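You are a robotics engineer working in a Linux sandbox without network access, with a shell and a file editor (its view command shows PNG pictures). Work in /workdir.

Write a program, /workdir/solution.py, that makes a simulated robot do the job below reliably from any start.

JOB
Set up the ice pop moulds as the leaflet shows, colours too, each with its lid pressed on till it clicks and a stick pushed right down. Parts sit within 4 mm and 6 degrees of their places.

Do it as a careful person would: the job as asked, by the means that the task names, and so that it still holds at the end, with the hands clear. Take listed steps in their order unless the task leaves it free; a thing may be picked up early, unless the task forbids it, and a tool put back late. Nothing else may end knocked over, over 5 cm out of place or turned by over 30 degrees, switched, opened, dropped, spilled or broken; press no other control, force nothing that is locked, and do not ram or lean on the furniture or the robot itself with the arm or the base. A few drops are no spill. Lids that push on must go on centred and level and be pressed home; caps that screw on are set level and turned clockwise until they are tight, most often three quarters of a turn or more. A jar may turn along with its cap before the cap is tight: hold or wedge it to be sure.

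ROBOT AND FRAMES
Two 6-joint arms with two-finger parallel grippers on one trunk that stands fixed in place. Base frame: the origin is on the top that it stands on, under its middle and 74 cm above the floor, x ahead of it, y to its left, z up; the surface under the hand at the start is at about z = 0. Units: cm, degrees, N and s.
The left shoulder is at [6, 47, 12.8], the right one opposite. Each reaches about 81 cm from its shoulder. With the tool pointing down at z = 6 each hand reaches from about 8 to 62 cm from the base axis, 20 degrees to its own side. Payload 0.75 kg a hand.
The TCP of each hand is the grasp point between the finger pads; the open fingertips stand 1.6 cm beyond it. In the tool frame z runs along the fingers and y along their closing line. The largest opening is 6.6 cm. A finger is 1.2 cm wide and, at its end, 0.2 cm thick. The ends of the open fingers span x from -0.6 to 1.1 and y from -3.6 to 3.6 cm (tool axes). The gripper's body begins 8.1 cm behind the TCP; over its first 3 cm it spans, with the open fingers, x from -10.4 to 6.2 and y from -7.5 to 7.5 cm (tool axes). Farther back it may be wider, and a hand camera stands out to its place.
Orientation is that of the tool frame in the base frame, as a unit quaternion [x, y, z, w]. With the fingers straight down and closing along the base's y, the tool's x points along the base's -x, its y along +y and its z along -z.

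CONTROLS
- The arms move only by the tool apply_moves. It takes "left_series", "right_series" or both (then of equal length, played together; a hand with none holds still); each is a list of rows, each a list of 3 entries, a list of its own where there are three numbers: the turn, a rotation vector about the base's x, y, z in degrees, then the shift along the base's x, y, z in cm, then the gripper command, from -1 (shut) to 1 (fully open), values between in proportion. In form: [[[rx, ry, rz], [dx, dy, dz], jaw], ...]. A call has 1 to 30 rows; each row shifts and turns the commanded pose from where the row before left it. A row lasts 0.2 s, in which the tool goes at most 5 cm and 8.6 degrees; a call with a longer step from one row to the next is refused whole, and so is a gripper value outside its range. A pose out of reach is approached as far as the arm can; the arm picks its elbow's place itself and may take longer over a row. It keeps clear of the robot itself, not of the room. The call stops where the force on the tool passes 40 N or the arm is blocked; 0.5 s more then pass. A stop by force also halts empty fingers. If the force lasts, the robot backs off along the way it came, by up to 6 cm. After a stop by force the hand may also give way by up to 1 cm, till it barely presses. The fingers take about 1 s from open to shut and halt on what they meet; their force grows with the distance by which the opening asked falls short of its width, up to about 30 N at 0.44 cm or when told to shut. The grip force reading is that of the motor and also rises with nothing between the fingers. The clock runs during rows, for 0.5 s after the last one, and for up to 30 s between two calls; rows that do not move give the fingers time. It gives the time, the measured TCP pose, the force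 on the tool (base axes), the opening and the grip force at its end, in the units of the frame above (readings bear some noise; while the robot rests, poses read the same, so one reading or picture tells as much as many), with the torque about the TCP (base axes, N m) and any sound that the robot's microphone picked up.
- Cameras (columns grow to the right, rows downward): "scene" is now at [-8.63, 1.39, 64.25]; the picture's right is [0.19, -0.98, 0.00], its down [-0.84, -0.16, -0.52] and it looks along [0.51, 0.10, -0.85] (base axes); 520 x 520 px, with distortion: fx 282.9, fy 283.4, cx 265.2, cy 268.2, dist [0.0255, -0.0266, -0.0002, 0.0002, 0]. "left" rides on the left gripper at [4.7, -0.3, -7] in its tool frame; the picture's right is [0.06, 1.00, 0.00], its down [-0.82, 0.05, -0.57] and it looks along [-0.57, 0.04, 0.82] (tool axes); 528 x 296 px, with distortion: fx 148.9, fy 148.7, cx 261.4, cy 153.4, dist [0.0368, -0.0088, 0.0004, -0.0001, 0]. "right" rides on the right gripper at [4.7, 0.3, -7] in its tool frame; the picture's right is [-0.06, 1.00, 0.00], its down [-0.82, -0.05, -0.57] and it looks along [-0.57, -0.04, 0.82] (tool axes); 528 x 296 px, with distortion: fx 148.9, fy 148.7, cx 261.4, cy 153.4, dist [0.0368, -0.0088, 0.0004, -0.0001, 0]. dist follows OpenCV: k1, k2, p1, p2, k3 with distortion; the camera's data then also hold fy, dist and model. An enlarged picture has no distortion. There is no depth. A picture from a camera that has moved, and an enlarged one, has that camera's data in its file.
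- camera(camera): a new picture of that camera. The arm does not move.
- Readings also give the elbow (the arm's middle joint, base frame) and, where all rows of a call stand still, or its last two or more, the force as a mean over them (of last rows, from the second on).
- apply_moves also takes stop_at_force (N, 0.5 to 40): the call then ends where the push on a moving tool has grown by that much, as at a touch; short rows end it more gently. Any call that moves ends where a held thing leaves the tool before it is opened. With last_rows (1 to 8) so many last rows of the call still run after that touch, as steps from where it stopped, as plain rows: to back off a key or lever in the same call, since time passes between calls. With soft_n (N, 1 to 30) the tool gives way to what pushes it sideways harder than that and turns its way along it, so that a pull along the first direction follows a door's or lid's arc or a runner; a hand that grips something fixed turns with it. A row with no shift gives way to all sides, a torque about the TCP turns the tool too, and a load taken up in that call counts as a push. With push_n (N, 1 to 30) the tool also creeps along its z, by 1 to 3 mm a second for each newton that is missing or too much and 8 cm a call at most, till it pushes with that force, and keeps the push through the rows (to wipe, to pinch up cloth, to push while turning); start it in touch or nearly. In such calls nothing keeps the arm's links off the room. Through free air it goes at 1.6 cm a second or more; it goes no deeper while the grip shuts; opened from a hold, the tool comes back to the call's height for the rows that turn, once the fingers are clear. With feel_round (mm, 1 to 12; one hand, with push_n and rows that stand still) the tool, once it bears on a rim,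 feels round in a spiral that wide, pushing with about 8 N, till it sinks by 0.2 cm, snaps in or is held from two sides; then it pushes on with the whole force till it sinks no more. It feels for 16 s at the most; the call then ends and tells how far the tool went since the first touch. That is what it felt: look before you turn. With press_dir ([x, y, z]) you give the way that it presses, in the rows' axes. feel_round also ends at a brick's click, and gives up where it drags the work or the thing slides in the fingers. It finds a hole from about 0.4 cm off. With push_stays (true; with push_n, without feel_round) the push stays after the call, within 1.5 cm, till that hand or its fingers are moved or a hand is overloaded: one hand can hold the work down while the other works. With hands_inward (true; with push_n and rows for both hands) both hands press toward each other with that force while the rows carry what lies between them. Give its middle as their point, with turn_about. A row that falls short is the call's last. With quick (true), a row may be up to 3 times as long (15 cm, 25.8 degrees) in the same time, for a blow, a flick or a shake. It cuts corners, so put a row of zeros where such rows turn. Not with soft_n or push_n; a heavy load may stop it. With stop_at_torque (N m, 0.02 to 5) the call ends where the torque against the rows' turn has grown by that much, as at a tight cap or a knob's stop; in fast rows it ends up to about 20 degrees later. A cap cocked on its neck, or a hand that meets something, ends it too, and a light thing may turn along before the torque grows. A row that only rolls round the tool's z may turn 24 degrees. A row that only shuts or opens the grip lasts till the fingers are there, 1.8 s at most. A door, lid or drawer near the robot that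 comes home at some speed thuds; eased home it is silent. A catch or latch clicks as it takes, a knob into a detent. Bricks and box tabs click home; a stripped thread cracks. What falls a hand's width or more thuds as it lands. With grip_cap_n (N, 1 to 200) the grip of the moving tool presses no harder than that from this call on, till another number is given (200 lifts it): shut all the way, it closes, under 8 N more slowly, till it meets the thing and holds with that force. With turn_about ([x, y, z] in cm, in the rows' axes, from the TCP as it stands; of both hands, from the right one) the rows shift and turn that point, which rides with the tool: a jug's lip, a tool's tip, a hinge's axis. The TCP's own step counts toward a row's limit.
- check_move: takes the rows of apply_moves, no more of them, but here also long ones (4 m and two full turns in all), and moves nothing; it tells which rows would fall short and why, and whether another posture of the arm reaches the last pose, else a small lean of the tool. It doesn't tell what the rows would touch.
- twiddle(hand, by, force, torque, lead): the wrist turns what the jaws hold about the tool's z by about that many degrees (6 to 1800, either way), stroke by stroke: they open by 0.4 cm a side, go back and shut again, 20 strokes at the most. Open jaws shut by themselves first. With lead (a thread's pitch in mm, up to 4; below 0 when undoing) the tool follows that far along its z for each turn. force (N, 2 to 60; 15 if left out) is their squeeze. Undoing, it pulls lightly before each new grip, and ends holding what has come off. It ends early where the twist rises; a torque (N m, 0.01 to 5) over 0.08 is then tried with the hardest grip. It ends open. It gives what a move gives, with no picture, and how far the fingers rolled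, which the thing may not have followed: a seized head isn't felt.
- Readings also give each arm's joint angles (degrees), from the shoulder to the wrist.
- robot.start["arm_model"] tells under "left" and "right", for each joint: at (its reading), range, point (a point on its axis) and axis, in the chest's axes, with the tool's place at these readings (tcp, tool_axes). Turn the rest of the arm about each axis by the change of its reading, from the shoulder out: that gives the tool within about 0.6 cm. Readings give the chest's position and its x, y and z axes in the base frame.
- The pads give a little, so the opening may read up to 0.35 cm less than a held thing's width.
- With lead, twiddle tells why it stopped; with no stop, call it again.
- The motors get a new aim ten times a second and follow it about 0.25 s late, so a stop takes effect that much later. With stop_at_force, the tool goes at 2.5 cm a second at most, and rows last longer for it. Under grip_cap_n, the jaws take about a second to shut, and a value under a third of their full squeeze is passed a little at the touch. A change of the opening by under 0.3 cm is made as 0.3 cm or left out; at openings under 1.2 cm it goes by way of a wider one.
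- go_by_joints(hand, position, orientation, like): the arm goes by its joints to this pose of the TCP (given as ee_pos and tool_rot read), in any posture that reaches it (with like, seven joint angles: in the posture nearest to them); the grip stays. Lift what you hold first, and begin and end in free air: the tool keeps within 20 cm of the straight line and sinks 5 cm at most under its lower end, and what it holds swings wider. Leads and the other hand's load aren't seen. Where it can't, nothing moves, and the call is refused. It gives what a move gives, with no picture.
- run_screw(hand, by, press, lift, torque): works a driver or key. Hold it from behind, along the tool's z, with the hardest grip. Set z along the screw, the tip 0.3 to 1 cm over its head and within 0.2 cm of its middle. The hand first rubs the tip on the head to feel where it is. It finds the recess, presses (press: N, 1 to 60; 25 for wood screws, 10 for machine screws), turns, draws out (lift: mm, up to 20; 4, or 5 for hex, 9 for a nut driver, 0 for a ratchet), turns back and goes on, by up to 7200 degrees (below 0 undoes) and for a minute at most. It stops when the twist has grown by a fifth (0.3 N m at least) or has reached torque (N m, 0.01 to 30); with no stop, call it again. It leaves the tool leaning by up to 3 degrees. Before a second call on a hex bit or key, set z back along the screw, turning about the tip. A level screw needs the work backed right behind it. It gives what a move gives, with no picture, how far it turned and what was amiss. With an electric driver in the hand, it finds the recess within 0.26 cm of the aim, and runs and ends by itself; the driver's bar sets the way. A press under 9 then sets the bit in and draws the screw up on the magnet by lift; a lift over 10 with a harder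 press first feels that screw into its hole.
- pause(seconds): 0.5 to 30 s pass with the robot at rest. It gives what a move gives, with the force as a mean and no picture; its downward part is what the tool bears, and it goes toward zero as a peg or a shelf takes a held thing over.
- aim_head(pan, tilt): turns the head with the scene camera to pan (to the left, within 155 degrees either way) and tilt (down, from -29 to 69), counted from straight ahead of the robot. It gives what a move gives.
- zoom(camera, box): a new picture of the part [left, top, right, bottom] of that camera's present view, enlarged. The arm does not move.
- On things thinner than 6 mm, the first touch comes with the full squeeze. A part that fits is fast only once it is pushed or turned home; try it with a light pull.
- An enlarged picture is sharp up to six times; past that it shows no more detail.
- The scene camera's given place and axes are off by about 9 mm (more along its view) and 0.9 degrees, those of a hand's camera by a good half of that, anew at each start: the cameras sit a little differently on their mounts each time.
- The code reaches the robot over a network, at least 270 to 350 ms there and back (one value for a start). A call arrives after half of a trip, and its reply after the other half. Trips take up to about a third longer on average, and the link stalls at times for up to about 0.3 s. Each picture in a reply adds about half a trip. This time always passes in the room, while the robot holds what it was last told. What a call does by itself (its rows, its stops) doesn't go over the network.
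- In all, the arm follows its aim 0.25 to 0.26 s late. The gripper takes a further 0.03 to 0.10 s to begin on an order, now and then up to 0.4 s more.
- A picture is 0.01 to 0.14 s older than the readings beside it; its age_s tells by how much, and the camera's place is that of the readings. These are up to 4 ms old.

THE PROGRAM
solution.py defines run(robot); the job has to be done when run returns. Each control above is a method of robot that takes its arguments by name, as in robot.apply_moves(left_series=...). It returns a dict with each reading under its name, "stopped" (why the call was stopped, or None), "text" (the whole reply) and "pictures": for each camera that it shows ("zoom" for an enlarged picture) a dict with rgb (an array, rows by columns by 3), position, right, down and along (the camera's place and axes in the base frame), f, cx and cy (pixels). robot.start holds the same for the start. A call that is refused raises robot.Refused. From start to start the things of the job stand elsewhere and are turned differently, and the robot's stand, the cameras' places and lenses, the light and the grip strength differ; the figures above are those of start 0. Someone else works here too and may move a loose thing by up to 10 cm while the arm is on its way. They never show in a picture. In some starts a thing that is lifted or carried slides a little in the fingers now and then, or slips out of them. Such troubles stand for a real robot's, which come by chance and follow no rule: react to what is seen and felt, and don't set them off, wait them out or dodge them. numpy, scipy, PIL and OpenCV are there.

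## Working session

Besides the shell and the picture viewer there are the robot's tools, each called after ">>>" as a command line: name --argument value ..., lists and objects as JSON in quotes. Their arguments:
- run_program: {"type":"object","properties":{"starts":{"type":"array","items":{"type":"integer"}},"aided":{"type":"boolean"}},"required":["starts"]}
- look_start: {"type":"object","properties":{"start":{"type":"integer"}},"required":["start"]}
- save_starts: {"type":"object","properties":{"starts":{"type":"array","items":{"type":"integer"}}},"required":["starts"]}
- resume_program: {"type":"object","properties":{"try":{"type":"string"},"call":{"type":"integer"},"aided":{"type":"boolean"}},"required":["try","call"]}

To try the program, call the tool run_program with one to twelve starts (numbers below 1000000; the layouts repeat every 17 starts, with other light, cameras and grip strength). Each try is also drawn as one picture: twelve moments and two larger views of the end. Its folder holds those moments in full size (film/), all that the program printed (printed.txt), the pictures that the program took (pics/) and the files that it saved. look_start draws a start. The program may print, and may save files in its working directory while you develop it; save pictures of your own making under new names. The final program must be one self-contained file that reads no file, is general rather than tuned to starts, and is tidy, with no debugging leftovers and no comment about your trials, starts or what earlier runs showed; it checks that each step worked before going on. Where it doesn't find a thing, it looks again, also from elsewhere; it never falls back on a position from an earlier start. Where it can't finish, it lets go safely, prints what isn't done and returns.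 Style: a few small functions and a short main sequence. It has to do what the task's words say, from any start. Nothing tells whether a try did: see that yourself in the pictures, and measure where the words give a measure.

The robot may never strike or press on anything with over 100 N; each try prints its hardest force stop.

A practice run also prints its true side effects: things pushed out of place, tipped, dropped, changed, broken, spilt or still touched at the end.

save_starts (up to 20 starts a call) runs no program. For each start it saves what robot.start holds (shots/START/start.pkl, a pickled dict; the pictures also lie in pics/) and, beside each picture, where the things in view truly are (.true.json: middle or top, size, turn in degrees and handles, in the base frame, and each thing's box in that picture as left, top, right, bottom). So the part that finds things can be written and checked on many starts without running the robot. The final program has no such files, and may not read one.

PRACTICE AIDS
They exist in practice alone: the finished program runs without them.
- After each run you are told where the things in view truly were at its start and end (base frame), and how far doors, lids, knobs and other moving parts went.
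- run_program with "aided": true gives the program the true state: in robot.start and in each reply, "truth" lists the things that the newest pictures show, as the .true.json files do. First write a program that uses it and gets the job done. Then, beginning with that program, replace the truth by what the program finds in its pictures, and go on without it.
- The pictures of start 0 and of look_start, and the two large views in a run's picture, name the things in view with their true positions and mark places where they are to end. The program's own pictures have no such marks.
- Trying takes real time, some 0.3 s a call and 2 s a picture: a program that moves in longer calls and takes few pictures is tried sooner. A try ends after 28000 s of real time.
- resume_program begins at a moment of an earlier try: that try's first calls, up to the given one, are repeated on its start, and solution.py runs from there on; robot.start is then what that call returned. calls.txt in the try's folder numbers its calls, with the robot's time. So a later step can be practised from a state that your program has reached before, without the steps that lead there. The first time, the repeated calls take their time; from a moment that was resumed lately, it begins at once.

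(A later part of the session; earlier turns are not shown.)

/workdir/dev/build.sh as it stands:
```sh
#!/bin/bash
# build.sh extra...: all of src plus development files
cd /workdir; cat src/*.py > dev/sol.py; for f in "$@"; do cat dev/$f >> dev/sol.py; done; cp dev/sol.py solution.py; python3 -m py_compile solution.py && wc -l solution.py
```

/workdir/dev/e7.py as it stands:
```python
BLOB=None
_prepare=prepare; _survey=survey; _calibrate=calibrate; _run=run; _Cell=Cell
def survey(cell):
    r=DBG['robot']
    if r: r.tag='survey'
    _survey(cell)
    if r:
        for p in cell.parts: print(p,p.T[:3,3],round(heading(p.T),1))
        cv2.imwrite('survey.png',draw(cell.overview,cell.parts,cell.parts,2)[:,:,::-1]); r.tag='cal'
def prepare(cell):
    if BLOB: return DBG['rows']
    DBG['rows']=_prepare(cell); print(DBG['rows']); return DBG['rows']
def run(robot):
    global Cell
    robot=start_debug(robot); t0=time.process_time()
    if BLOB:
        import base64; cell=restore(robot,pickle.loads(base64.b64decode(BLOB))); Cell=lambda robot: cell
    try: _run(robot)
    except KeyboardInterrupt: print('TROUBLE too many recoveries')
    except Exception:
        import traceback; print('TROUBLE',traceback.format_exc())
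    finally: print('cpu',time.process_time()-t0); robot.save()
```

```bash
cd /workdir; grep -v "fit#" runs/034_start412/dbg.txt | cut -c1-170
```

```text
CARRY white lid c 0 t 581.2
plan white lid right 1.21 2.2 1.16 yellow mould
   width 2.12 [0.7 0.3 5.8] [ 0.04 -0.05  0.14  0.    0.08  0.2 ]
   over [-0.02  0.1   1.06  0.06  0.23  0.24]
   feel [-0.04  0.33  0.42  0.49  0.02  0.  ] [3.2 7.8 5.9]
   press 8 [-0.07  0.41  0.37  1.33 -0.23  0.09] [2.2 6.7 7.7] 
   press 14 [-0.08  0.42  0.35  2.17 -0.49  0.01] [ 2.1  4.4 12.7] 
   press 20 [-0.09  0.41  0.32  2.99 -0.57  0.03] [ 0.2 -2.9 19.6] 
   !! c 22  snap
   press 25 [-0.05  0.47  0.18  3.33 -0.7  -0.05] [-1.4 -5.6 26. ] snap
   inspect True [-0.11 -0.06  0.07 -0.71 -0.03 -0.4 ]
CARRY white lid c 27 t 640.8
plan white lid right 1.16 2.2 1.16 pink mould
   width 2.12 [-0.9  1.1  5.7] [-0.16  0.11  0.17 -0.17 -0.37 -0.38]
   over [-0.02  0.08  1.12  0.06 -0.03 -0.08]
   feel [0.07 0.06 0.12 0.37 0.16 0.2 ] [1.9 7.8 2.6]
   press 8 [0.05 0.16 0.08 1.35 0.09 0.21] [-0.3  4.1  8.2] 
   press 14 [0.06 0.18 0.04 2.19 0.01 0.05] [-0.7 -1.2 13.1] 
   !! c 48  snap
   press 20 [ 0.04  0.19 -0.05  2.9   0.16  0.08] [-1.9 -6.9 19.8] snap
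   inspect True [ 0.07 -0.2   0.   -0.1  -0.06  0.1 ]
TROUBLE too many recoveries
cpu 2.528091522
```

```bash
cd /workdir/dev; ./build.sh dbg.py e7.py; cp -r ../src ../bak/src_035; ls ../runs/034_start412; cat ../runs/034_start412/printed.txt | head
```

```text
1950 solution.py
calls.txt
ck.pkl
dbg.txt
f001.jpg
f002.jpg
f003.jpg
f004.jpg
f005.jpg
f006.jpg
f007.jpg
f008.jpg
f009.jpg
f010.jpg
f011.jpg
f012.jpg
f013.jpg
f014.jpg
f015.jpg
f016.jpg
film
film.png
fits.pkl
log.pkl
moves.pkl
pics
printed.txt
solution.py
c53 TROUBLE too many recoveries
```

>>> run_program --starts '[500,501,502,503,504,505,506,507,508,509,510,511]'

```text
start 500: the program ran to its end; ended at 1053 s after 590 calls; force stops 0; side effects: none; picture: runs/035_start500/film.png
truly, at the start (base frame, cm): ice pop mould stand middle [22.9, -4.8, 3.1], turned -62.0 degrees; mould holder middle [53.6, -7.6, 1.2], turned 14.0 degrees; pink ice pop mould middle [26.6, 29.8, 3.6], turned 10.0 degrees; yellow ice pop mould middle [34.4, 14.2, 3.6], turned 86.0 degrees; green ice pop mould middle [24.0, 17.4, 3.6], turned -62.0 degrees; green ice pop mould middle [37.2, 24.8, 3.6], turned 169.0 degrees; pink ice pop mould middle [42.3, 31.5, 3.6], turned 123.0 degrees; yellow ice pop mould middle [42.6, 10.3, 3.6], turned -61.0 degrees; ice pop stick middle [58.2, -21.9, 6.3], turned -114.0 degrees; ice pop stick middle [57.0, -25.1, 6.3], turned -114.0 degrees; ice pop stick middle [55.7, -28.2, 6.3], turned -114.0 degrees; ice pop stick middle [54.1, -31.3, 6.3], turned -114.0 degrees; ice pop stick middle [52.9, -34.5, 6.3], turned -114.0 degrees; ice pop stick middle [51.6, -37.6, 6.3], turned -114.0 degrees; mould lid middle [27.4, -26.1, 1.1], turned -109.0 degrees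; mould lid middle [19.7, -32.8, 1.1], turned -96.0 degrees
truly, at the end (base frame, cm): ice pop mould stand middle [22.9, -4.8, 3.1], turned -62.0 degrees; mould holder middle [22.8, -4.8, 6.2], turned 118.0 degrees; pink ice pop mould middle [19.9, -6.5, 4.4], turned 118.0 degrees; yellow ice pop mould middle [25.8, -3.3, 4.4], turned -62.0 degrees; green ice pop mould middle [29.0, -9.3, 4.4], turned -62.0 degrees; green ice pop mould middle [16.7, -0.4, 4.4], turned -62.0 degrees; pink ice pop mould middle [22.7, 2.7, 4.4], turned -62.0 degrees; yellow ice pop mould middle [23.1, -12.6, 4.4], turned -62.0 degrees; ice pop stick middle [23.1, -12.7, 6.9], turned -62.0 degrees; ice pop stick middle [19.9, -6.5, 6.9], turned -62.0 degrees; ice pop stick middle [29.0, -9.4, 6.9], turned -62.0 degrees; ice pop stick middle [16.7, -0.4, 6.9], turned 118.0 degrees; ice pop stick middle [25.7, -3.3, 6.9], turned 118.0 degrees; ice pop stick middle [22.7, 2.7, 6.9], turned -62.0 degrees; mould lid middle [22.7, 2.7, 8.5], turned 118.0 degrees; mould lid middle [23.1, -12.6, 8.5], turned -62.0 degrees
c590 Done: six moulds stand in the holder with lids and sticks.

start 501: the program ran to its end; ended at 545 s after 278 calls; force stops 0; side effects: none; picture: runs/035_start501/film.png
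truly, at the start (base frame, cm): ice pop mould stand middle [19.9, 4.3, 3.1], turned -127.0 degrees; mould holder middle [48.0, 7.8, 1.2], turned -109.0 degrees; pink ice pop mould middle [10.7, 32.0, 3.6], turned -63.0 degrees; yellow ice pop mould middle [18.4, 25.4, 3.6], turned 7.0 degrees; green ice pop mould middle [26.7, 27.1, 3.6], turned -10.0 degrees; green ice pop mould middle [27.9, 40.5, 3.6], turned -143.0 degrees; pink ice pop mould middle [21.8, 46.2, 3.6], turned 100.0 degrees; yellow ice pop mould middle [49.5, 26.6, 3.6], turned -109.0 degrees; ice pop stick middle [50.5, -11.9, 6.3], turned -71.0 degrees; ice pop stick middle [51.8, -15.1, 6.3], turned -71.0 degrees; ice pop stick middle [52.9, -18.3, 6.3], turned -71.0 degrees; ice pop stick middle [53.8, -21.6, 6.3], turned -71.0 degrees; ice pop stick middle [55.1, -24.7, 6.3], turned -71.0 degrees; ice pop stick middle [56.2, -27.9, 6.3], turned -71.0 degrees; mould lid middle [29.5, -18.5, 1.1], turned -91.0 degrees; mould lid middle [20.3, -26.5, 1.1], turned -111.0 degrees
truly, at the end (base frame, cm): ice pop mould stand middle [19.9, 4.3, 3.1], turned -127.0 degrees; mould holder middle [20.0, 4.3, 6.2], turned -127.0 degrees; pink ice pop mould middle [26.6, 7.7, 4.4], turned -127.0 degrees; yellow ice pop mould middle [13.3, 1.0, 4.4], turned 53.0 degrees; green ice pop mould middle [18.4, -3.2, 4.4], turned -127.0 degrees; green ice pop mould middle [21.4, 11.9, 4.4], turned -127.0 degrees; pink ice pop mould middle [17.2, 6.4, 4.4], turned -127.0 degrees; yellow ice pop mould middle [22.7, 2.1, 4.4], turned 53.0 degrees; ice pop stick middle [50.5, -11.9, 6.3], turned -71.0 degrees; ice pop stick middle [51.8, -15.1, 6.3], turned -71.0 degrees; ice pop stick middle [52.9, -18.3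, 6.3], turned -71.0 degrees; ice pop stick middle [53.8, -21.6, 6.3], turned -71.0 degrees; ice pop stick middle [55.1, -24.7, 6.3], turned -71.0 degrees; ice pop stick middle [56.2, -27.9, 6.3], turned -71.0 degrees; mould lid middle [29.5, -18.5, 1.1], turned -91.0 degrees; mould lid middle [20.3, -26.5, 1.1], turned -111.0 degrees
c251 Trying again: the fingers did not get hold of the white lid.
c278 Not done: 6 lid(s) still to be put in place, 6 stick(s) still to be put in place.
c278 TROUBLE Traceback (most recent call last):
  File "solution.py", line 1946, in run
    try: _run(robot)
         ~~~~^^^^^^^
  File "solution.py", line 1805, in run
    assemble(cell, rows)
    ~~~~~~~~^^^^^^^^^^^^
  File "solution.py", line 1765, in assemble
    mount_all(cell, "lid", ["white"] * 6, seats(cell, "lid"), right)
    ~~~~~~~~~^^^^^^^^^^^^^^^^^^^^^^^^^^^^^^^^^^^^^^^^^^^^^^^^^^^^^^^
  File "solution.py", line 1756, in mount_all
    persist(mount, cell, kind, colour, seat)
    ~~~~~~~^^^^^^^^^^^^^^^^^^^^^^^^^^^^^^^^^
  File "solution.py", line 1711, in persist
    recover(cell)
    ~~~~~~~^^^^^^
  File "solution.py", line 1915, in recover
    try: _recover(cell,*a)
         ~~~~~~~~^^^^^^^^^
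  File "solution.py", line 1702, in recover
    take_stock(cell)
    ~~~~~~~~~~^^^^^^
  File "solution.py", line 1663, in take_stock
    find(cell, cell.overview)
    ~~~~^^^^^^^^^^^^^^^^^^^^^
  File "solution.py", line 1626, in find
    search(cell, whole, kind, colour, number, examine if kind in HOLDS else identify)
    ~~~~~~^^^^^^^^^^^^^^^^^^^^^^^^^^^^^^^^^^^^^^^^^^^^^^^^^^^^^^^^^^^^^^^^^^^^^^^^^^^
  File "solution.py", line 568, in search
    part = recognise(cell, whole, kind, colour, pixel, max(width, height))
  File "solution.py", line 1613, in examine
    return trace(cell, kind, colour, functools.partial(whole.ground, pixel))
  File "solution.py", line 1608, in trace
    return make_out(cell, views, kind, colour, line[0], norm(line[0] - line[-1]) + 3) if views else None
           ~~~~~~~~^^^^^^^^^^^^^^^^^^^^^^^^^^^^^^^^^^^^^^^^^^^^^^^^^^^^^^^^^^^^^^^^^^
  File "solution.py", line 1927, in make_out
    print('   MADE',len(MADE),'c',r.n,p and (p.middle,p.T[:3,2],round(heading(p.T)),p.astray,p.depth),'cpu',round(time.process_time()-t,1)); tell_truth(r,{'stick':'pop stick','mould':colour}.get(kind,kind),p.middle if p else point)
                                                                                                                                             ~~~~~~~~~~^^^^^^^^^^^^^^^^^^^^^^^^^^^^^^^^^^^^^^^^^^^^^^^^^^^^^^^^^^^^^^^^^^^^^^^^^^^^^^^^
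  File "solution.py", line 1876, in tell_truth
    ts=[t for t in getattr(robot,'truth',[]) if kind in t['name']]
                   ~~~~~~~^^^^^^^^^^^^^^^^^^
TypeError: 'function' object is not iterable

start 502: the program ran to its end; ended at 728 s after 380 calls; force stops 0; side effects: none; picture: runs/035_start502/film.png
truly, at the start (base frame, cm): ice pop mould stand middle [22.7, 9.8, 3.1], turned -151.0 degrees; mould holder middle [56.9, 9.4, 1.2], turned -19.0 degrees; pink ice pop mould middle [26.1, 60.4, 3.6], turned 91.0 degrees; yellow ice pop mould middle [15.4, 27.8, 3.6], turned -100.0 degrees; green ice pop mould middle [23.7, 31.0, 3.6], turned -74.0 degrees; green ice pop mould middle [34.9, 28.0, 3.6], turned 129.0 degrees; pink ice pop mould middle [27.0, 42.7, 3.6], turned -62.0 degrees; yellow ice pop mould middle [42.9, 36.4, 3.6], turned -78.0 degrees; ice pop stick middle [55.4, -5.9, 6.3], turned -82.0 degrees; ice pop stick middle [56.1, -9.2, 6.3], turned -82.0 degrees; ice pop stick middle [56.6, -12.6, 6.3], turned -82.0 degrees; ice pop stick middle [56.9, -16.0, 6.3], turned -82.0 degrees; ice pop stick middle [57.6, -19.3, 6.3], turned -82.0 degrees; ice pop stick middle [58.1, -22.7, 6.3], turned -82.0 degrees; mould lid middle [14.2, -8.7, 1.1], turned -72.0 degrees; mould lid middle [28.9, -20.9, 1.1], turned -103.0 degrees
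truly, at the end (base frame, cm): ice pop mould stand middle [22.7, 9.8, 3.1], turned -151.0 degrees; mould holder middle [22.8, 9.9, 6.2], turned -151.0 degrees; pink ice pop mould middle [30.4, 10.4, 4.4], turned 29.0 degrees; yellow ice pop mould middle [15.1, 9.5, 4.4], turned -152.0 degrees; green ice pop mould middle [27.0, 16.3, 4.4], turned -151.0 degrees; green ice pop mould middle [18.4, 3.7, 4.4], turned 29.0 degrees; pink ice pop mould middle [21.1, 13.0, 4.4], turned -151.0 degrees; yellow ice pop mould middle [24.3, 7.0, 4.4], turned 29.0 degrees; ice pop stick middle [55.4, -5.9, 6.3], turned -82.0 degrees; ice pop stick middle [56.1, -9.2, 6.3], turned -82.0 degrees; ice pop stick middle [56.6, -12.6, 6.3], turned -82.0 degrees; ice pop stick middle [56.9, -16.0, 6.3], turned -82.0 degrees; ice pop stick middle [57.6, -19.3, 6.3], turned -82.0 degrees; ice pop stick middle [58.1, -22.7, 6.3], turned -82.0 degrees; mould lid middle [27.0, 16.3, 8.5], turned -151.0 degrees; mould lid middle [24.3, 7.0, 8.5], turned -151.0 degrees
c358 Trying again: the fingers did not get hold of the white lid.
c380 Not done: 1 lid(s) still to be put in place, 6 stick(s) still to be put in place.
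c380 TROUBLE Traceback (most recent call last):
  File "solution.py", line 1946, in run
    try: _run(robot)
         ~~~~^^^^^^^
  File "solution.py", line 1805, in run
    assemble(cell, rows)
    ~~~~~~~~^^^^^^^^^^^^
  File "solution.py", line 1765, in assemble
    mount_all(cell, "lid", ["white"] * 6, seats(cell, "lid"), right)
    ~~~~~~~~~^^^^^^^^^^^^^^^^^^^^^^^^^^^^^^^^^^^^^^^^^^^^^^^^^^^^^^^
  File "solution.py", line 1756, in mount_all
    persist(mount, cell, kind, colour, seat)
    ~~~~~~~^^^^^^^^^^^^^^^^^^^^^^^^^^^^^^^^^
  File "solution.py", line 1711, in persist
    recover(cell)
    ~~~~~~~^^^^^^
  File "solution.py", line 1915, in recover
    try: _recover(cell,*a)
         ~~~~~~~~^^^^^^^^^
  File "solution.py", line 1702, in recover
    take_stock(cell)
    ~~~~~~~~~~^^^^^^
  File "solution.py", line 1663, in take_stock
    find(cell, cell.overview)
    ~~~~^^^^^^^^^^^^^^^^^^^^^
  File "solution.py", line 1626, in find
    search(cell, whole, kind, colour, number, examine if kind in HOLDS else identify)
    ~~~~~~^^^^^^^^^^^^^^^^^^^^^^^^^^^^^^^^^^^^^^^^^^^^^^^^^^^^^^^^^^^^^^^^^^^^^^^^^^^
  File "solution.py", line 568, in search
    part = recognise(cell, whole, kind, colour, pixel, max(width, height))
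  File "solution.py", line 1613, in examine
    return trace(cell, kind, colour, functools.partial(whole.ground, pixel))
  File "solution.py", line 1608, in trace
    return make_out(cell, views, kind, colour, line[0], norm(line[0] - line[-1]) + 3) if views else None
           ~~~~~~~~^^^^^^^^^^^^^^^^^^^^^^^^^^^^^^^^^^^^^^^^^^^^^^^^^^^^^^^^^^^^^^^^^^
  File "solution.py", line 1927, in make_out
    print('   MADE',len(MADE),'c',r.n,p and (p.middle,p.T[:3,2],round(heading(p.T)),p.astray,p.depth),'cpu',round(time.process_time()-t,1)); tell_truth(r,{'stick':'pop stick','mould':colour}.get(kind,kind),p.middle if p else point)
                                                                                                                                             ~~~~~~~~~~^^^^^^^^^^^^^^^^^^^^^^^^^^^^^^^^^^^^^^^^^^^^^^^^^^^^^^^^^^^^^^^^^^^^^^^^^^^^^^^^
  File "solution.py", line 1876, in tell_truth
    ts=[t for t in getattr(robot,'truth',[]) if kind in t['name']]
                   ~~~~~~~^^^^^^^^^^^^^^^^^^
TypeError: 'function' object is not iterable

start 503: the program ran to its end; ended at 1165 s after 625 calls; force stops 0; side effects: none; picture: runs/035_start503/film.png
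truly, at the start (base frame, cm): ice pop mould stand middle [20.7, 7.2, 3.1], turned 44.0 degrees; mould holder middle [48.8, 10.0, 1.2], turned -90.0 degrees; pink ice pop mould middle [27.5, 44.7, 3.6], turned -105.0 degrees; yellow ice pop mould middle [25.6, 25.6, 3.6], turned -88.0 degrees; green ice pop mould middle [19.7, 38.3, 3.6], turned -70.0 degrees; green ice pop mould middle [30.6, 36.5, 3.6], turned 2.0 degrees; pink ice pop mould middle [41.2, 49.6, 3.6], turned -64.0 degrees; yellow ice pop mould middle [33.0, 26.1, 3.6], turned -173.0 degrees; ice pop stick middle [42.2, -7.6, 6.3], turned -56.0 degrees; ice pop stick middle [44.2, -10.3, 6.3], turned -56.0 degrees; ice pop stick middle [46.1, -13.2, 6.3], turned -56.0 degrees; ice pop stick middle [47.8, -16.1, 6.3], turned -56.0 degrees; ice pop stick middle [49.9, -18.8, 6.3], turned -56.0 degrees; ice pop stick middle [51.8, -21.6, 6.3], turned -56.0 degrees; mould lid middle [19.3, -12.5, 1.1], turned -122.0 degrees; mould lid middle [27.3, -24.3, 1.1], turned -82.0 degrees
truly, at the end (base frame, cm): ice pop mould stand middle [20.7, 7.3, 3.1], turned 45.0 degrees; mould holder middle [20.6, 7.3, 6.2], turned -135.0 degrees; pink ice pop mould middle [18.3, 9.9, 4.4], turned -135.0 degrees; yellow ice pop mould middle [23.0, 4.9, 4.4], turned -135.0 degrees; green ice pop mould middle [23.1, 14.7, 4.4], turned -135.0 degrees; green ice pop mould middle [18.1, 0.1, 4.4], turned 46.0 degrees; pink ice pop mould middle [27.9, 9.7, 4.4], turned -136.0 degrees; yellow ice pop mould middle [13.4, 4.8, 4.4], turned -135.0 degrees; ice pop stick middle [18.1, 0.1, 6.9], turned -134.0 degrees; ice pop stick middle [13.5, 4.8, 6.9], turned -135.0 degrees; ice pop stick middle [22.9, 4.9, 6.9],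 turned -135.0 degrees; ice pop stick middle [18.3, 9.9, 6.9], turned -134.0 degrees; ice pop stick middle [23.0, 14.6, 6.9], turned -134.0 degrees; ice pop stick middle [27.9, 9.7, 6.9], turned -135.0 degrees; mould lid middle [23.1, 14.7, 8.5], turned -134.0 degrees; mould lid middle [23.0, 4.9, 8.5], turned -135.0 degrees
c379 Trying again: the fingers did not get hold of the wood stick.
c625 Done: six moulds stand in the holder with lids and sticks.

start 504: the program ran to its end; ended at 1125 s after 590 calls; force stops 0; side effects: none; picture: runs/035_start504/film.png
truly, at the start (base frame, cm): ice pop mould stand middle [28.2, 1.4, 3.1], turned -155.0 degrees; mould holder middle [60.5, -9.0, 1.2], turned 156.0 degrees; pink ice pop mould middle [14.5, 36.0, 3.6], turned 141.0 degrees; yellow ice pop mould middle [14.2, 18.0, 3.6], turned -91.0 degrees; green ice pop mould middle [23.1, 32.8, 3.6], turned 155.0 degrees; green ice pop mould middle [25.2, 18.4, 3.6], turned -112.0 degrees; pink ice pop mould middle [31.5, 36.9, 3.6], turned 37.0 degrees; yellow ice pop mould middle [40.7, 22.2, 3.6], turned -101.0 degrees; ice pop stick middle [49.7, -25.7, 6.3], turned -94.0 degrees; ice pop stick middle [49.8, -29.1, 6.3], turned -94.0 degrees; ice pop stick middle [49.5, -32.5, 6.3], turned -94.0 degrees; ice pop stick middle [49.1, -35.9, 6.3], turned -94.0 degrees; ice pop stick middle [49.1, -39.3, 6.3], turned -94.0 degrees; ice pop stick middle [48.9, -42.7, 6.3], turned -94.0 degrees; mould lid middle [22.2, -27.7, 1.1], turned 17.0 degrees; mould lid middle [28.0, -38.1, 1.1], turned -94.0 degrees
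truly, at the end (base frame, cm): ice pop mould stand middle [28.2, 1.4, 3.1], turned -155.0 degrees; mould holder middle [28.1, 1.4, 6.2], turned -155.0 degrees; pink ice pop mould middle [26.7, 4.6, 4.4], turned 25.0 degrees; yellow ice pop mould middle [20.5, 1.6, 4.4], turned 26.0 degrees; green ice pop mould middle [32.9, 7.6, 4.4], turned -155.0 degrees; green ice pop mould middle [23.3, -4.7, 4.4], turned 25.0 degrees; pink ice pop mould middle [35.8, 1.4, 4.4], turned -155.0 degrees; yellow ice pop mould middle [29.6, -1.6, 4.4], turned 26.0 degrees; ice pop stick middle [23.3, -4.7, 6.9], turned 26.0 degrees; ice pop stick middle [20.5, 1.5, 6.9], turned -154.0 degrees; ice pop stick middle [29.5, -1.6, 6.9], turned -154.0 degrees; ice pop stick middle [26.7, 4.6, 6.9], turned -155.0 degrees; ice pop stick middle [35.8, 1.4, 6.9], turned -155.0 degrees; mould lid middle [29.6, -1.6, 8.5], turned -153.0 degrees; mould lid middle [20.5, 1.6, 8.5], turned 26.0 degrees; mould lid middle [23.3, -4.7, 8.5], turned 26.0 degrees
c590 Done: six moulds stand in the holder with lids and sticks.

start 505: the program ran to its end; ended at 972 s after 507 calls; force stops 0; side effects: none; picture: runs/035_start505/film.png
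truly, at the start (base frame, cm): ice pop mould stand middle [18.5, 0.2, 3.1], turned -67.0 degrees; mould holder middle [41.7, 1.6, 1.2], turned -105.0 degrees; pink ice pop mould middle [30.1, 30.0, 3.6], turned 126.0 degrees; yellow ice pop mould middle [21.6, 23.7, 3.6], turned 150.0 degrees; green ice pop mould middle [36.1, 40.4, 3.6], turned 41.0 degrees; green ice pop mould middle [42.2, 30.3, 3.6], turned -48.0 degrees; pink ice pop mould middle [52.1, 32.9, 3.6], turned -31.0 degrees; yellow ice pop mould middle [34.7, 22.1, 3.6], turned 79.0 degrees; ice pop stick middle [50.6, -16.5, 6.3], turned -95.0 degrees; ice pop stick middle [50.6, -19.9, 6.3], turned -95.0 degrees; ice pop stick middle [50.3, -23.3, 6.3], turned -95.0 degrees; ice pop stick middle [49.7, -26.6, 6.3], turned -95.0 degrees; ice pop stick middle [49.7, -30.1, 6.3], turned -95.0 degrees; ice pop stick middle [49.3, -33.4, 6.3], turned -95.0 degrees; mould lid middle [21.6, -24.3, 1.1], turned -83.0 degrees; mould lid middle [28.5, -27.7, 1.1], turned -108.0 degrees
truly, at the end (base frame, cm): ice pop mould stand middle [18.5, 0.2, 3.1], turned -67.0 degrees; mould holder middle [18.5, 0.3, 6.2], turned -67.0 degrees; pink ice pop mould middle [19.0, 7.9, 4.4], turned -66.0 degrees; yellow ice pop mould middle [21.6, 1.6, 4.4], turned -67.0 degrees; green ice pop mould middle [12.7, 5.2, 4.4], turned -67.0 degrees; green ice pop mould middle [24.2, -4.8, 4.4], turned 113.0 degrees; pink ice pop mould middle [15.3, -1.2, 4.4], turned 113.0 degrees; yellow ice pop mould middle [17.9, -7.4, 4.4], turned -67.0 degrees; ice pop stick middle [50.5, -16.7, 6.3], turned -96.0 degrees; ice pop stick middle [50.2, -20.1, 6.3], turned -96.0 degrees; ice pop stick middle [11.6, -11.1, 0.5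], turned 34.0 degrees; ice pop stick middle [21.6, 1.5, 6.9], turned -66.0 degrees; ice pop stick middle [12.6, 5.3, 6.9], turned -67.0 degrees; ice pop stick middle [18.9, 7.9, 6.9], turned -65.0 degrees; mould lid middle [24.2, -4.8, 8.5], turned 113.0 degrees; mould lid middle [15.3, -1.2, 8.5], turned 113.0 degrees
c486 Trying again: the wood stick has slipped out of the fingers.
c507 Not done: 3 stick(s) still to be put in place.
c507 TROUBLE Traceback (most recent call last):
  File "solution.py", line 1946, in run
    try: _run(robot)
         ~~~~^^^^^^^
  File "solution.py", line 1805, in run
    assemble(cell, rows)
    ~~~~~~~~^^^^^^^^^^^^
  File "solution.py", line 1766, in assemble
    mount_all(cell, "stick", ["wood"] * 6, seats(cell, "stick"), right)
    ~~~~~~~~~^^^^^^^^^^^^^^^^^^^^^^^^^^^^^^^^^^^^^^^^^^^^^^^^^^^^^^^^^^
  File "solution.py", line 1756, in mount_all
    persist(mount, cell, kind, colour, seat)
    ~~~~~~~^^^^^^^^^^^^^^^^^^^^^^^^^^^^^^^^^
  File "solution.py", line 1711, in persist
    recover(cell)
    ~~~~~~~^^^^^^
  File "solution.py", line 1915, in recover
    try: _recover(cell,*a)
         ~~~~~~~~^^^^^^^^^
  File "solution.py", line 1702, in recover
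    take_stock(cell)
    ~~~~~~~~~~^^^^^^
  File "solution.py", line 1663, in take_stock
    find(cell, cell.overview)
    ~~~~^^^^^^^^^^^^^^^^^^^^^
  File "solution.py", line 1626, in find
    search(cell, whole, kind, colour, number, examine if kind in HOLDS else identify)
    ~~~~~~^^^^^^^^^^^^^^^^^^^^^^^^^^^^^^^^^^^^^^^^^^^^^^^^^^^^^^^^^^^^^^^^^^^^^^^^^^^
  File "solution.py", line 568, in search
    part = recognise(cell, whole, kind, colour, pixel, max(width, height))
  File "solution.py", line 1613, in examine
    return trace(cell, kind, colour, functools.partial(whole.ground, pixel))
  File "solution.py", line 1608, in trace
    return make_out(cell, views, kind, colour, line[0], norm(line[0] - line[-1]) + 3) if views else None
           ~~~~~~~~^^^^^^^^^^^^^^^^^^^^^^^^^^^^^^^^^^^^^^^^^^^^^^^^^^^^^^^^^^^^^^^^^^
  File "solution.py", line 1927, in make_out
    print('   MADE',len(MADE),'c',r.n,p and (p.middle,p.T[:3,2],round(heading(p.T)),p.astray,p.depth),'cpu',round(time.process_time()-t,1)); tell_truth(r,{'stick':'pop stick','mould':colour}.get(kind,kind),p.middle if p else point)
                                                                                                                                             ~~~~~~~~~~^^^^^^^^^^^^^^^^^^^^^^^^^^^^^^^^^^^^^^^^^^^^^^^^^^^^^^^^^^^^^^^^^^^^^^^^^^^^^^^^
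  File "solution.py", line 1876, in tell_truth
    ts=[t for t in getattr(robot,'truth',[]) if kind in t['name']]
                   ~~~~~~~^^^^^^^^^^^^^^^^^^
TypeError: 'function' object is not iterable

start 506: the program ran to its end; ended at 1040 s after 580 calls; force stops 0; side effects: none; picture: runs/035_start506/film.png
truly, at the start (base frame, cm): ice pop mould stand middle [21.3, 5.0, 3.1], turned -90.0 degrees; mould holder middle [45.1, -0.1, 1.2], turned 38.0 degrees; pink ice pop mould middle [0.1, 27.3, 3.6], turned 121.0 degrees; yellow ice pop mould middle [1.7, 13.9, 3.6], turned -11.0 degrees; green ice pop mould middle [7.0, 26.7, 3.6], turned -23.0 degrees; green ice pop mould middle [36.8, 17.0, 3.6], turned 129.0 degrees; pink ice pop mould middle [23.0, 38.9, 3.6], turned -156.0 degrees; yellow ice pop mould middle [23.9, 28.7, 3.6], turned 119.0 degrees; ice pop stick middle [42.8, -17.9, 6.3], turned -114.0 degrees; ice pop stick middle [41.6, -21.1, 6.3], turned -114.0 degrees; ice pop stick middle [40.2, -24.2, 6.3], turned -114.0 degrees; ice pop stick middle [38.6, -27.2, 6.3], turned -114.0 degrees; ice pop stick middle [37.4, -30.4, 6.3], turned -114.0 degrees; ice pop stick middle [36.0, -33.5, 6.3], turned -114.0 degrees; mould lid middle [5.7, -10.8, 1.1], turned 135.0 degrees; mould lid middle [23.1, -17.5, 1.1], turned -92.0 degrees
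truly, at the end (base frame, cm): ice pop mould stand middle [21.3, 5.0, 3.1], turned -90.0 degrees; mould holder middle [21.2, 5.0, 6.2], turned 90.0 degrees; pink ice pop mould middle [24.6, 11.9, 4.4], turned 90.0 degrees; yellow ice pop mould middle [24.6, 4.9, 4.4], turned 90.0 degrees; green ice pop mould middle [17.9, 11.8, 4.4], turned 90.0 degrees; green ice pop mould middle [24.5, -1.9, 4.4], turned 90.0 degrees; pink ice pop mould middle [17.8, 4.9, 4.4], turned -90.0 degrees; yellow ice pop mould middle [17.8, -1.9, 4.4], turned 90.0 degrees; ice pop stick middle [17.8, -2.0, 6.9], turned -90.0 degrees; ice pop stick middle [24.5, -2.0, 6.9], turned -89.0 degrees; ice pop stick middle [17.8, 4.8, 6.9], turned -89.0 degrees; ice pop stick middle [24.5, 4.9, 6.9], turned -90.0 degrees; ice pop stick middle [17.9, 11.8, 6.9], turned -89.0 degrees; ice pop stick middle [24.7, 11.8, 6.9], turned -89.0 degrees; mould lid middle [24.6, 11.9, 8.5], turned 91.0 degrees; mould lid middle [24.6, 4.9, 8.5], turned -90.0 degrees
c580 Done: six moulds stand in the holder with lids and sticks.

start 507: the program ran to its end; ended at 1050 s after 575 calls; force stops 0; side effects: none; picture: runs/035_start507/film.png
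truly, at the start (base frame, cm): ice pop mould stand middle [25.6, 2.5, 3.1], turned -52.0 degrees; mould holder middle [55.5, -1.3, 1.2], turned 10.0 degrees; pink ice pop mould middle [21.4, 35.0, 3.6], turned 107.0 degrees; yellow ice pop mould middle [25.6, 24.3, 3.6], turned -50.0 degrees; green ice pop mould middle [27.8, 32.5, 3.6], turned -96.0 degrees; green ice pop mould middle [41.6, 36.3, 3.6], turned -88.0 degrees; pink ice pop mould middle [36.5, 46.5, 3.6], turned -136.0 degrees; yellow ice pop mould middle [31.7, 22.7, 3.6], turned -92.0 degrees; ice pop stick middle [47.8, -18.4, 6.3], turned -108.0 degrees; ice pop stick middle [47.0, -21.7, 6.3], turned -108.0 degrees; ice pop stick middle [46.0, -25.0, 6.3], turned -108.0 degrees; ice pop stick middle [44.7, -28.2, 6.3], turned -108.0 degrees; ice pop stick middle [43.9, -31.5, 6.3], turned -108.0 degrees; ice pop stick middle [42.9, -34.7, 6.3], turned -108.0 degrees; mould lid middle [28.0, -17.6, 1.1], turned 102.0 degrees; mould lid middle [21.7, -27.0, 1.1], turned -55.0 degrees
truly, at the end (base frame, cm): ice pop mould stand middle [25.6, 2.5, 3.1], turned -52.0 degrees; mould holder middle [25.6, 2.6, 6.2], turned 128.0 degrees; pink ice pop mould middle [22.9, 0.4, 4.4], turned -52.0 degrees; yellow ice pop mould middle [28.3, 4.8, 4.4], turned -52.0 degrees; green ice pop mould middle [32.6, -0.7, 4.4], turned 127.0 degrees; green ice pop mould middle [18.7, 5.8, 4.4], turned 128.0 degrees; pink ice pop mould middle [24.1, 10.1, 4.4], turned 128.0 degrees; yellow ice pop mould middle [27.0, -4.9, 4.4], turned 128.0 degrees; ice pop stick middle [27.0, -4.9, 6.9], turned 127.0 degrees; ice pop stick middle [22.8, 0.4, 6.9], turned 127.0 degrees; ice pop stick middle [32.6, -0.7, 6.9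], turned -53.0 degrees; ice pop stick middle [18.6, 5.8, 6.9], turned -52.0 degrees; ice pop stick middle [28.2, 4.9, 6.9], turned -53.0 degrees; ice pop stick middle [24.0, 10.1, 6.9], turned -52.0 degrees; mould lid middle [28.3, 4.8, 8.5], turned 128.0 degrees; mould lid middle [22.9, 0.4, 8.5], turned 127.0 degrees
c575 Done: six moulds stand in the holder with lids and sticks.

start 508: the program ran to its end; ended at 1065 s after 564 calls; force stops 0; side effects: none; picture: runs/035_start508/film.png
truly, at the start (base frame, cm): ice pop mould stand middle [23.0, 13.3, 3.1], turned -174.0 degrees; mould holder middle [48.5, 13.3, 1.2], turned -85.0 degrees; pink ice pop mould middle [23.3, 50.1, 3.6], turned -123.0 degrees; yellow ice pop mould middle [23.5, 27.8, 3.6], turned -62.0 degrees; green ice pop mould middle [24.2, 35.2, 3.6], turned 73.0 degrees; green ice pop mould middle [37.5, 41.0, 3.6], turned -24.0 degrees; pink ice pop mould middle [29.1, 53.5, 3.6], turned -82.0 degrees; yellow ice pop mould middle [39.7, 31.3, 3.6], turned 84.0 degrees; ice pop stick middle [46.8, -4.0, 6.3], turned -86.0 degrees; ice pop stick middle [47.3, -7.4, 6.3], turned -86.0 degrees; ice pop stick middle [47.5, -10.8, 6.3], turned -86.0 degrees; ice pop stick middle [47.5, -14.2, 6.3], turned -86.0 degrees; ice pop stick middle [47.9, -17.6, 6.3], turned -86.0 degrees; ice pop stick middle [48.2, -21.0, 6.3], turned -86.0 degrees; mould lid middle [24.1, -3.5, 1.1], turned 167.0 degrees; mould lid middle [39.9, -18.6, 1.1], turned -75.0 degrees
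truly, at the end (base frame, cm): ice pop mould stand middle [23.0, 13.3, 3.1], turned -174.0 degrees; mould holder middle [23.0, 13.3, 6.2], turned -174.0 degrees; pink ice pop mould middle [22.5, 16.8, 4.4], turned -174.0 degrees; yellow ice pop mould middle [15.9, 16.0, 4.4], turned -174.0 degrees; green ice pop mould middle [29.3, 17.5, 4.4], turned 6.0 degrees; green ice pop mould middle [16.6, 9.1, 4.4], turned -174.0 degrees; pink ice pop mould middle [30.1, 10.6, 4.4], turned -175.0 degrees; yellow ice pop mould middle [23.2, 9.9, 4.4], turned 6.0 degrees; ice pop stick middle [22.6, 16.9, 6.9], turned 7.0 degrees; ice pop stick middle [15.9, 16.0, 6.9], turned 6.0 degrees; ice pop stick middle [16.7, 9.2, 6.9], turned 6.0 degrees; ice pop stick middle [23.3, 9.9, 6.9], turned 6.0 degrees; mould lid middle [29.3, 17.5, 8.5], turned 7.0 degrees; mould lid middle [23.2, 9.9, 8.5], turned 6.0 degrees; mould lid middle [16.6, 9.1, 8.5], turned -174.0 degrees; mould lid middle [15.9, 16.0, 8.5], turned 6.0 degrees
c564 Done: six moulds stand in the holder with lids and sticks.

start 509: the program ran to its end; ended at 161 s after 89 calls; force stops 0; side effects: none; picture: runs/035_start509/film.png
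truly, at the start (base frame, cm): ice pop mould stand middle [23.3, -2.7, 3.1], turned -6.0 degrees; mould holder middle [55.5, -20.7, 1.2], turned -60.0 degrees; pink ice pop mould middle [20.3, 17.7, 3.6], turned 163.0 degrees; yellow ice pop mould middle [33.2, 9.0, 3.6], turned -20.0 degrees; green ice pop mould middle [29.9, 14.9, 3.6], turned 163.0 degrees; green ice pop mould middle [43.1, 10.0, 3.6], turned 88.0 degrees; pink ice pop mould middle [31.2, 23.2, 3.6], turned 8.0 degrees; yellow ice pop mould middle [36.8, -14.2, 3.6], turned -3.0 degrees; ice pop stick middle [49.9, -38.6, 6.3], turned -81.0 degrees; ice pop stick middle [50.7, -41.9, 6.3], turned -81.0 degrees; ice pop stick middle [51.2, -45.3, 6.3], turned -81.0 degrees; ice pop stick middle [51.5, -48.7, 6.3], turned -81.0 degrees; ice pop stick middle [52.3, -52.0, 6.3], turned -81.0 degrees; ice pop stick middle [52.9, -55.3, 6.3], turned -81.0 degrees; mould lid middle [35.7, -28.0, 1.1], turned -108.0 degrees; mould lid middle [29.8, -46.3, 1.1], turned -62.0 degrees
truly, at the end (base frame, cm): ice pop mould stand middle [23.3, -2.7, 3.1], turned -6.0 degrees; mould holder middle [55.5, -20.7, 1.2], turned -60.0 degrees; pink ice pop mould middle [20.3, 17.7, 3.6], turned 163.0 degrees; yellow ice pop mould middle [33.2, 9.0, 3.6], turned -20.0 degrees; green ice pop mould middle [29.9, 14.9, 3.6], turned 163.0 degrees; green ice pop mould middle [43.1, 10.0, 3.6], turned 88.0 degrees; pink ice pop mould middle [31.2, 23.2, 3.6], turned 8.0 degrees; yellow ice pop mould middle [36.8, -14.2, 3.6], turned -3.0 degrees; ice pop stick middle [49.9, -38.6, 6.3], turned -81.0 degrees; ice pop stick middle [50.7, -41.9, 6.3], turned -81.0 degrees; ice pop stick middle [51.2, -45.3, 6.3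], turned -81.0 degrees; ice pop stick middle [51.5, -48.7, 6.3], turned -81.0 degrees; ice pop stick middle [52.3, -52.0, 6.3], turned -81.0 degrees; ice pop stick middle [52.9, -55.3, 6.3], turned -81.0 degrees; mould lid middle [35.7, -28.0, 1.1], turned -108.0 degrees; mould lid middle [29.8, -46.3, 1.1], turned -62.0 degrees
c89 Not done: 1 holder(s) still to be put in place, 6 mould(s) still to be put in place, 6 lid(s) still to be put in place, 6 stick(s) still to be put in place.
c89 TROUBLE Traceback (most recent call last):
  File "solution.py", line 1946, in run
    try: _run(robot)
         ~~~~^^^^^^^
  File "solution.py", line 1803, in run
    rows = prepare(cell)
  File "solution.py", line 1940, in prepare
    DBG['rows']=_prepare(cell); print(DBG['rows']); return DBG['rows']
                ~~~~~~~~^^^^^^
  File "solution.py", line 1785, in prepare
    persist(take_stock, cell)
    ~~~~~~~^^^^^^^^^^^^^^^^^^
  File "solution.py", line 1712, in persist
    return step(cell, *arguments)
  File "solution.py", line 1663, in take_stock
    find(cell, cell.overview)
    ~~~~^^^^^^^^^^^^^^^^^^^^^
  File "solution.py", line 1626, in find
    search(cell, whole, kind, colour, number, examine if kind in HOLDS else identify)
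    ~~~~~~^^^^^^^^^^^^^^^^^^^^^^^^^^^^^^^^^^^^^^^^^^^^^^^^^^^^^^^^^^^^^^^^^^^^^^^^^^^
  File "solution.py", line 568, in search
    part = recognise(cell, whole, kind, colour, pixel, max(width, height))
  File "solution.py", line 1613, in examine
    return trace(cell, kind, colour, functools.partial(whole.ground, pixel))
  File "solution.py", line 1608, in trace
    return make_out(cell, views, kind, colour, line[0], norm(line[0] - line[-1]) + 3) if views else None
           ~~~~~~~~^^^^^^^^^^^^^^^^^^^^^^^^^^^^^^^^^^^^^^^^^^^^^^^^^^^^^^^^^^^^^^^^^^
  File "solution.py", line 1927, in make_out
    print('   MADE',len(MADE),'c',r.n,p and (p.middle,p.T[:3,2],round(heading(p.T)),p.astray,p.depth),'cpu',round(time.process_time()-t,1)); tell_truth(r,{'stick':'pop stick','mould':colour}.get(kind,kind),p.middle if p else point)
                                                                                                                                             ~~~~~~~~~~^^^^^^^^^^^^^^^^^^^^^^^^^^^^^^^^^^^^^^^^^^^^^^^^^^^^^^^^^^^^^^^^^^^^^^^^^^^^^^^^
  File "solution.py", line 1876, in tell_truth
    ts=[t for t in getattr(robot,'truth',[]) if kind in t['name']]
                   ~~~~~~~^^^^^^^^^^^^^^^^^^
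TypeError: 'function' object is not iterable

start 510: the program ran to its end; ended at 749 s after 402 calls; force stops 0; side effects: none; picture: runs/035_start510/film.png
truly, at the start (base frame, cm): ice pop mould stand middle [25.3, 9.3, 3.1], turned -88.0 degrees; mould holder middle [44.2, 13.5, 1.2], turned -98.0 degrees; pink ice pop mould middle [26.5, 52.3, 3.6], turned -77.0 degrees; yellow ice pop mould middle [10.5, 16.2, 3.6], turned 154.0 degrees; green ice pop mould middle [13.6, 24.5, 3.6], turned 94.0 degrees; green ice pop mould middle [20.3, 39.3, 3.6], turned -44.0 degrees; pink ice pop mould middle [46.8, 34.3, 3.6], turned 71.0 degrees; yellow ice pop mould middle [24.6, 26.2, 3.6], turned 37.0 degrees; ice pop stick middle [39.1, -15.6, 6.3], turned -67.0 degrees; ice pop stick middle [40.7, -18.6, 6.3], turned -67.0 degrees; ice pop stick middle [42.0, -21.7, 6.3], turned -67.0 degrees; ice pop stick middle [43.1, -24.9, 6.3], turned -67.0 degrees; ice pop stick middle [44.7, -28.0, 6.3], turned -67.0 degrees; ice pop stick middle [46.0, -31.1, 6.3], turned -67.0 degrees; mould lid middle [17.6, -9.1, 1.1], turned 109.0 degrees; mould lid middle [12.7, -17.8, 1.1], turned -112.0 degrees
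truly, at the end (base frame, cm): ice pop mould stand middle [25.3, 9.3, 3.1], turned -87.0 degrees; mould holder middle [25.3, 9.3, 6.2], turned 93.0 degrees; pink ice pop mould middle [22.0, 9.2, 4.4], turned 93.0 degrees; yellow ice pop mould middle [28.8, 9.5, 4.4], turned -87.0 degrees; green ice pop mould middle [28.9, 2.6, 4.4], turned -87.0 degrees; green ice pop mould middle [21.5, 16.0, 4.4], turned 92.0 degrees; pink ice pop mould middle [28.3, 16.3, 4.4], turned -88.0 degrees; yellow ice pop mould middle [22.3, 2.4, 4.4], turned -87.0 degrees; ice pop stick middle [39.1, -15.6, 6.3], turned -68.0 degrees; ice pop stick middle [40.6, -18.6, 6.3], turned -68.0 degrees; ice pop stick middle [41.9, -21.8, 6.3], turned -68.0 degrees; ice pop stick middle [43.1, -25.0, 6.3], turned -68.0 degrees; ice pop stick middle [44.3, -28.1, 6.3], turned -68.0 degrees; ice pop stick middle [25.2, -29.1, 0.1], turned 96.0 degrees; mould lid middle [28.3, 16.3, 8.5], turned -87.0 degrees; mould lid middle [22.0, 9.2, 8.5], turned -88.0 degrees
c380 Trying again: the wood stick has slipped out of the fingers.
c402 Not done: 6 stick(s) still to be put in place.
c402 TROUBLE Traceback (most recent call last):
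  File "solution.py", line 1946, in run
    try: _run(robot)
         ~~~~^^^^^^^
  File "solution.py", line 1805, in run
    assemble(cell, rows)
    ~~~~~~~~^^^^^^^^^^^^
  File "solution.py", line 1766, in assemble
    mount_all(cell, "stick", ["wood"] * 6, seats(cell, "stick"), right)
    ~~~~~~~~~^^^^^^^^^^^^^^^^^^^^^^^^^^^^^^^^^^^^^^^^^^^^^^^^^^^^^^^^^^
  File "solution.py", line 1756, in mount_all
    persist(mount, cell, kind, colour, seat)
    ~~~~~~~^^^^^^^^^^^^^^^^^^^^^^^^^^^^^^^^^
  File "solution.py", line 1711, in persist
    recover(cell)
    ~~~~~~~^^^^^^
  File "solution.py", line 1915, in recover
    try: _recover(cell,*a)
         ~~~~~~~~^^^^^^^^^
  File "solution.py", line 1702, in recover
    take_stock(cell)
    ~~~~~~~~~~^^^^^^
  File "solution.py", line 1663, in take_stock
    find(cell, cell.overview)
    ~~~~^^^^^^^^^^^^^^^^^^^^^
  File "solution.py", line 1626, in find
    search(cell, whole, kind, colour, number, examine if kind in HOLDS else identify)
    ~~~~~~^^^^^^^^^^^^^^^^^^^^^^^^^^^^^^^^^^^^^^^^^^^^^^^^^^^^^^^^^^^^^^^^^^^^^^^^^^^
  File "solution.py", line 568, in search
    part = recognise(cell, whole, kind, colour, pixel, max(width, height))
  File "solution.py", line 1613, in examine
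    return trace(cell, kind, colour, functools.partial(whole.ground, pixel))
  File "solution.py", line 1608, in trace
    return make_out(cell, views, kind, colour, line[0], norm(line[0] - line[-1]) + 3) if views else None
           ~~~~~~~~^^^^^^^^^^^^^^^^^^^^^^^^^^^^^^^^^^^^^^^^^^^^^^^^^^^^^^^^^^^^^^^^^^
  File "solution.py", line 1927, in make_out
    print('   MADE',len(MADE),'c',r.n,p and (p.middle,p.T[:3,2],round(heading(p.T)),p.astray,p.depth),'cpu',round(time.process_time()-t,1)); tell_truth(r,{'stick':'pop stick','mould':colour}.get(kind,kind),p.middle if p else point)
                                                                                                                                             ~~~~~~~~~~^^^^^^^^^^^^^^^^^^^^^^^^^^^^^^^^^^^^^^^^^^^^^^^^^^^^^^^^^^^^^^^^^^^^^^^^^^^^^^^^
  File "solution.py", line 1876, in tell_truth
    ts=[t for t in getattr(robot,'truth',[]) if kind in t['name']]
                   ~~~~~~~^^^^^^^^^^^^^^^^^^
TypeError: 'function' object is not iterable

start 511: the program ran to its end; ended at 185 s after 97 calls; force stops 0; side effects: none; picture: runs/035_start511/film.png
truly, at the start (base frame, cm): ice pop mould stand middle [28.8, 9.2, 3.1], turned 78.0 degrees; mould holder middle [49.9, 0.1, 1.2], turned -89.0 degrees; pink ice pop mould middle [23.1, 36.5, 3.6], turned -106.0 degrees; yellow ice pop mould middle [22.6, 26.2, 3.6], turned -103.0 degrees; green ice pop mould middle [30.2, 36.5, 3.6], turned 157.0 degrees; green ice pop mould middle [43.3, 40.7, 3.6], turned -17.0 degrees; pink ice pop mould middle [22.2, 50.0, 3.6], turned 172.0 degrees; yellow ice pop mould middle [40.6, 30.0, 3.6], turned -1.0 degrees; ice pop stick middle [49.6, -17.5, 6.3], turned -84.0 degrees;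 ice pop stick middle [50.2, -20.9, 6.3], turned -84.0 degrees; ice pop stick middle [50.6, -24.3, 6.3], turned -84.0 degrees; ice pop stick middle [50.7, -27.7, 6.3], turned -84.0 degrees; ice pop stick middle [51.3, -31.0, 6.3], turned -84.0 degrees; ice pop stick middle [51.6, -34.4, 6.3], turned -84.0 degrees; mould lid middle [26.4, -9.2, 1.1], turned -85.0 degrees; mould lid middle [18.0, -18.4, 1.1], turned -118.0 degrees
truly, at the end (base frame, cm): ice pop mould stand middle [28.8, 9.2, 3.1], turned 78.0 degrees; mould holder middle [57.0, -0.4, 1.2], turned -90.0 degrees; pink ice pop mould middle [23.1, 36.5, 3.6], turned -106.0 degrees; yellow ice pop mould middle [22.6, 26.2, 3.6], turned -103.0 degrees; green ice pop mould middle [30.2, 36.5, 3.6], turned 157.0 degrees; green ice pop mould middle [43.3, 40.7, 3.6], turned -17.0 degrees; pink ice pop mould middle [22.2, 50.0, 3.6], turned 172.0 degrees; yellow ice pop mould middle [40.6, 30.0, 3.6], turned -1.0 degrees; ice pop stick middle [49.6, -17.5, 6.3], turned -84.0 degrees; ice pop stick middle [50.2, -20.9, 6.3], turned -84.0 degrees; ice pop stick middle [50.6, -24.3, 6.3], turned -84.0 degrees; ice pop stick middle [50.7, -27.7, 6.3], turned -84.0 degrees; ice pop stick middle [51.3, -31.0, 6.3], turned -84.0 degrees; ice pop stick middle [51.6, -34.4, 6.3], turned -84.0 degrees; mould lid middle [26.4, -9.2, 1.1], turned -85.0 degrees; mould lid middle [18.0, -18.4, 1.1], turned -118.0 degrees
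c62 Trying again: the fingers did not get hold of the blue holder.
c97 Not done: 1 holder(s) still to be put in place, 6 mould(s) still to be put in place, 6 lid(s) still to be put in place, 6 stick(s) still to be put in place.
c97 TROUBLE Traceback (most recent call last):
  File "solution.py", line 1946, in run
    try: _run(robot)
         ~~~~^^^^^^^
  File "solution.py", line 1805, in run
    assemble(cell, rows)
    ~~~~~~~~^^^^^^^^^^^^
  File "solution.py", line 1761, in assemble
    persist(mount, cell, "holder", "blue", *seats(cell, "holder"))
    ~~~~~~~^^^^^^^^^^^^^^^^^^^^^^^^^^^^^^^^^^^^^^^^^^^^^^^^^^^^^^^
  File "solution.py", line 1711, in persist
    recover(cell)
    ~~~~~~~^^^^^^
  File "solution.py", line 1915, in recover
    try: _recover(cell,*a)
         ~~~~~~~~^^^^^^^^^
  File "solution.py", line 1702, in recover
    take_stock(cell)
    ~~~~~~~~~~^^^^^^
  File "solution.py", line 1663, in take_stock
    find(cell, cell.overview)
    ~~~~^^^^^^^^^^^^^^^^^^^^^
  File "solution.py", line 1626, in find
    search(cell, whole, kind, colour, number, examine if kind in HOLDS else identify)
    ~~~~~~^^^^^^^^^^^^^^^^^^^^^^^^^^^^^^^^^^^^^^^^^^^^^^^^^^^^^^^^^^^^^^^^^^^^^^^^^^^
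  File "solution.py", line 568, in search
    part = recognise(cell, whole, kind, colour, pixel, max(width, height))
  File "solution.py", line 1613, in examine
    return trace(cell, kind, colour, functools.partial(whole.ground, pixel))
  File "solution.py", line 1608, in trace
    return make_out(cell, views, kind, colour, line[0], norm(line[0] - line[-1]) + 3) if views else None
           ~~~~~~~~^^^^^^^^^^^^^^^^^^^^^^^^^^^^^^^^^^^^^^^^^^^^^^^^^^^^^^^^^^^^^^^^^^
  File "solution.py", line 1927, in make_out
    print('   MADE',len(MADE),'c',r.n,p and (p.middle,p.T[:3,2],round(heading(p.T)),p.astray,p.depth),'cpu',round(time.process_time()-t,1)); tell_truth(r,{'stick':'pop stick','mould':colour}.get(kind,kind),p.middle if p else point)
                                                                                                                                             ~~~~~~~~~~^^^^^^^^^^^^^^^^^^^^^^^^^^^^^^^^^^^^^^^^^^^^^^^^^^^^^^^^^^^^^^^^^^^^^^^^^^^^^^^^
  File "solution.py", line 1876, in tell_truth
    ts=[t for t in getattr(robot,'truth',[]) if kind in t['name']]
                   ~~~~~~~^^^^^^^^^^^^^^^^^^
TypeError: 'function' object is not iterable
```

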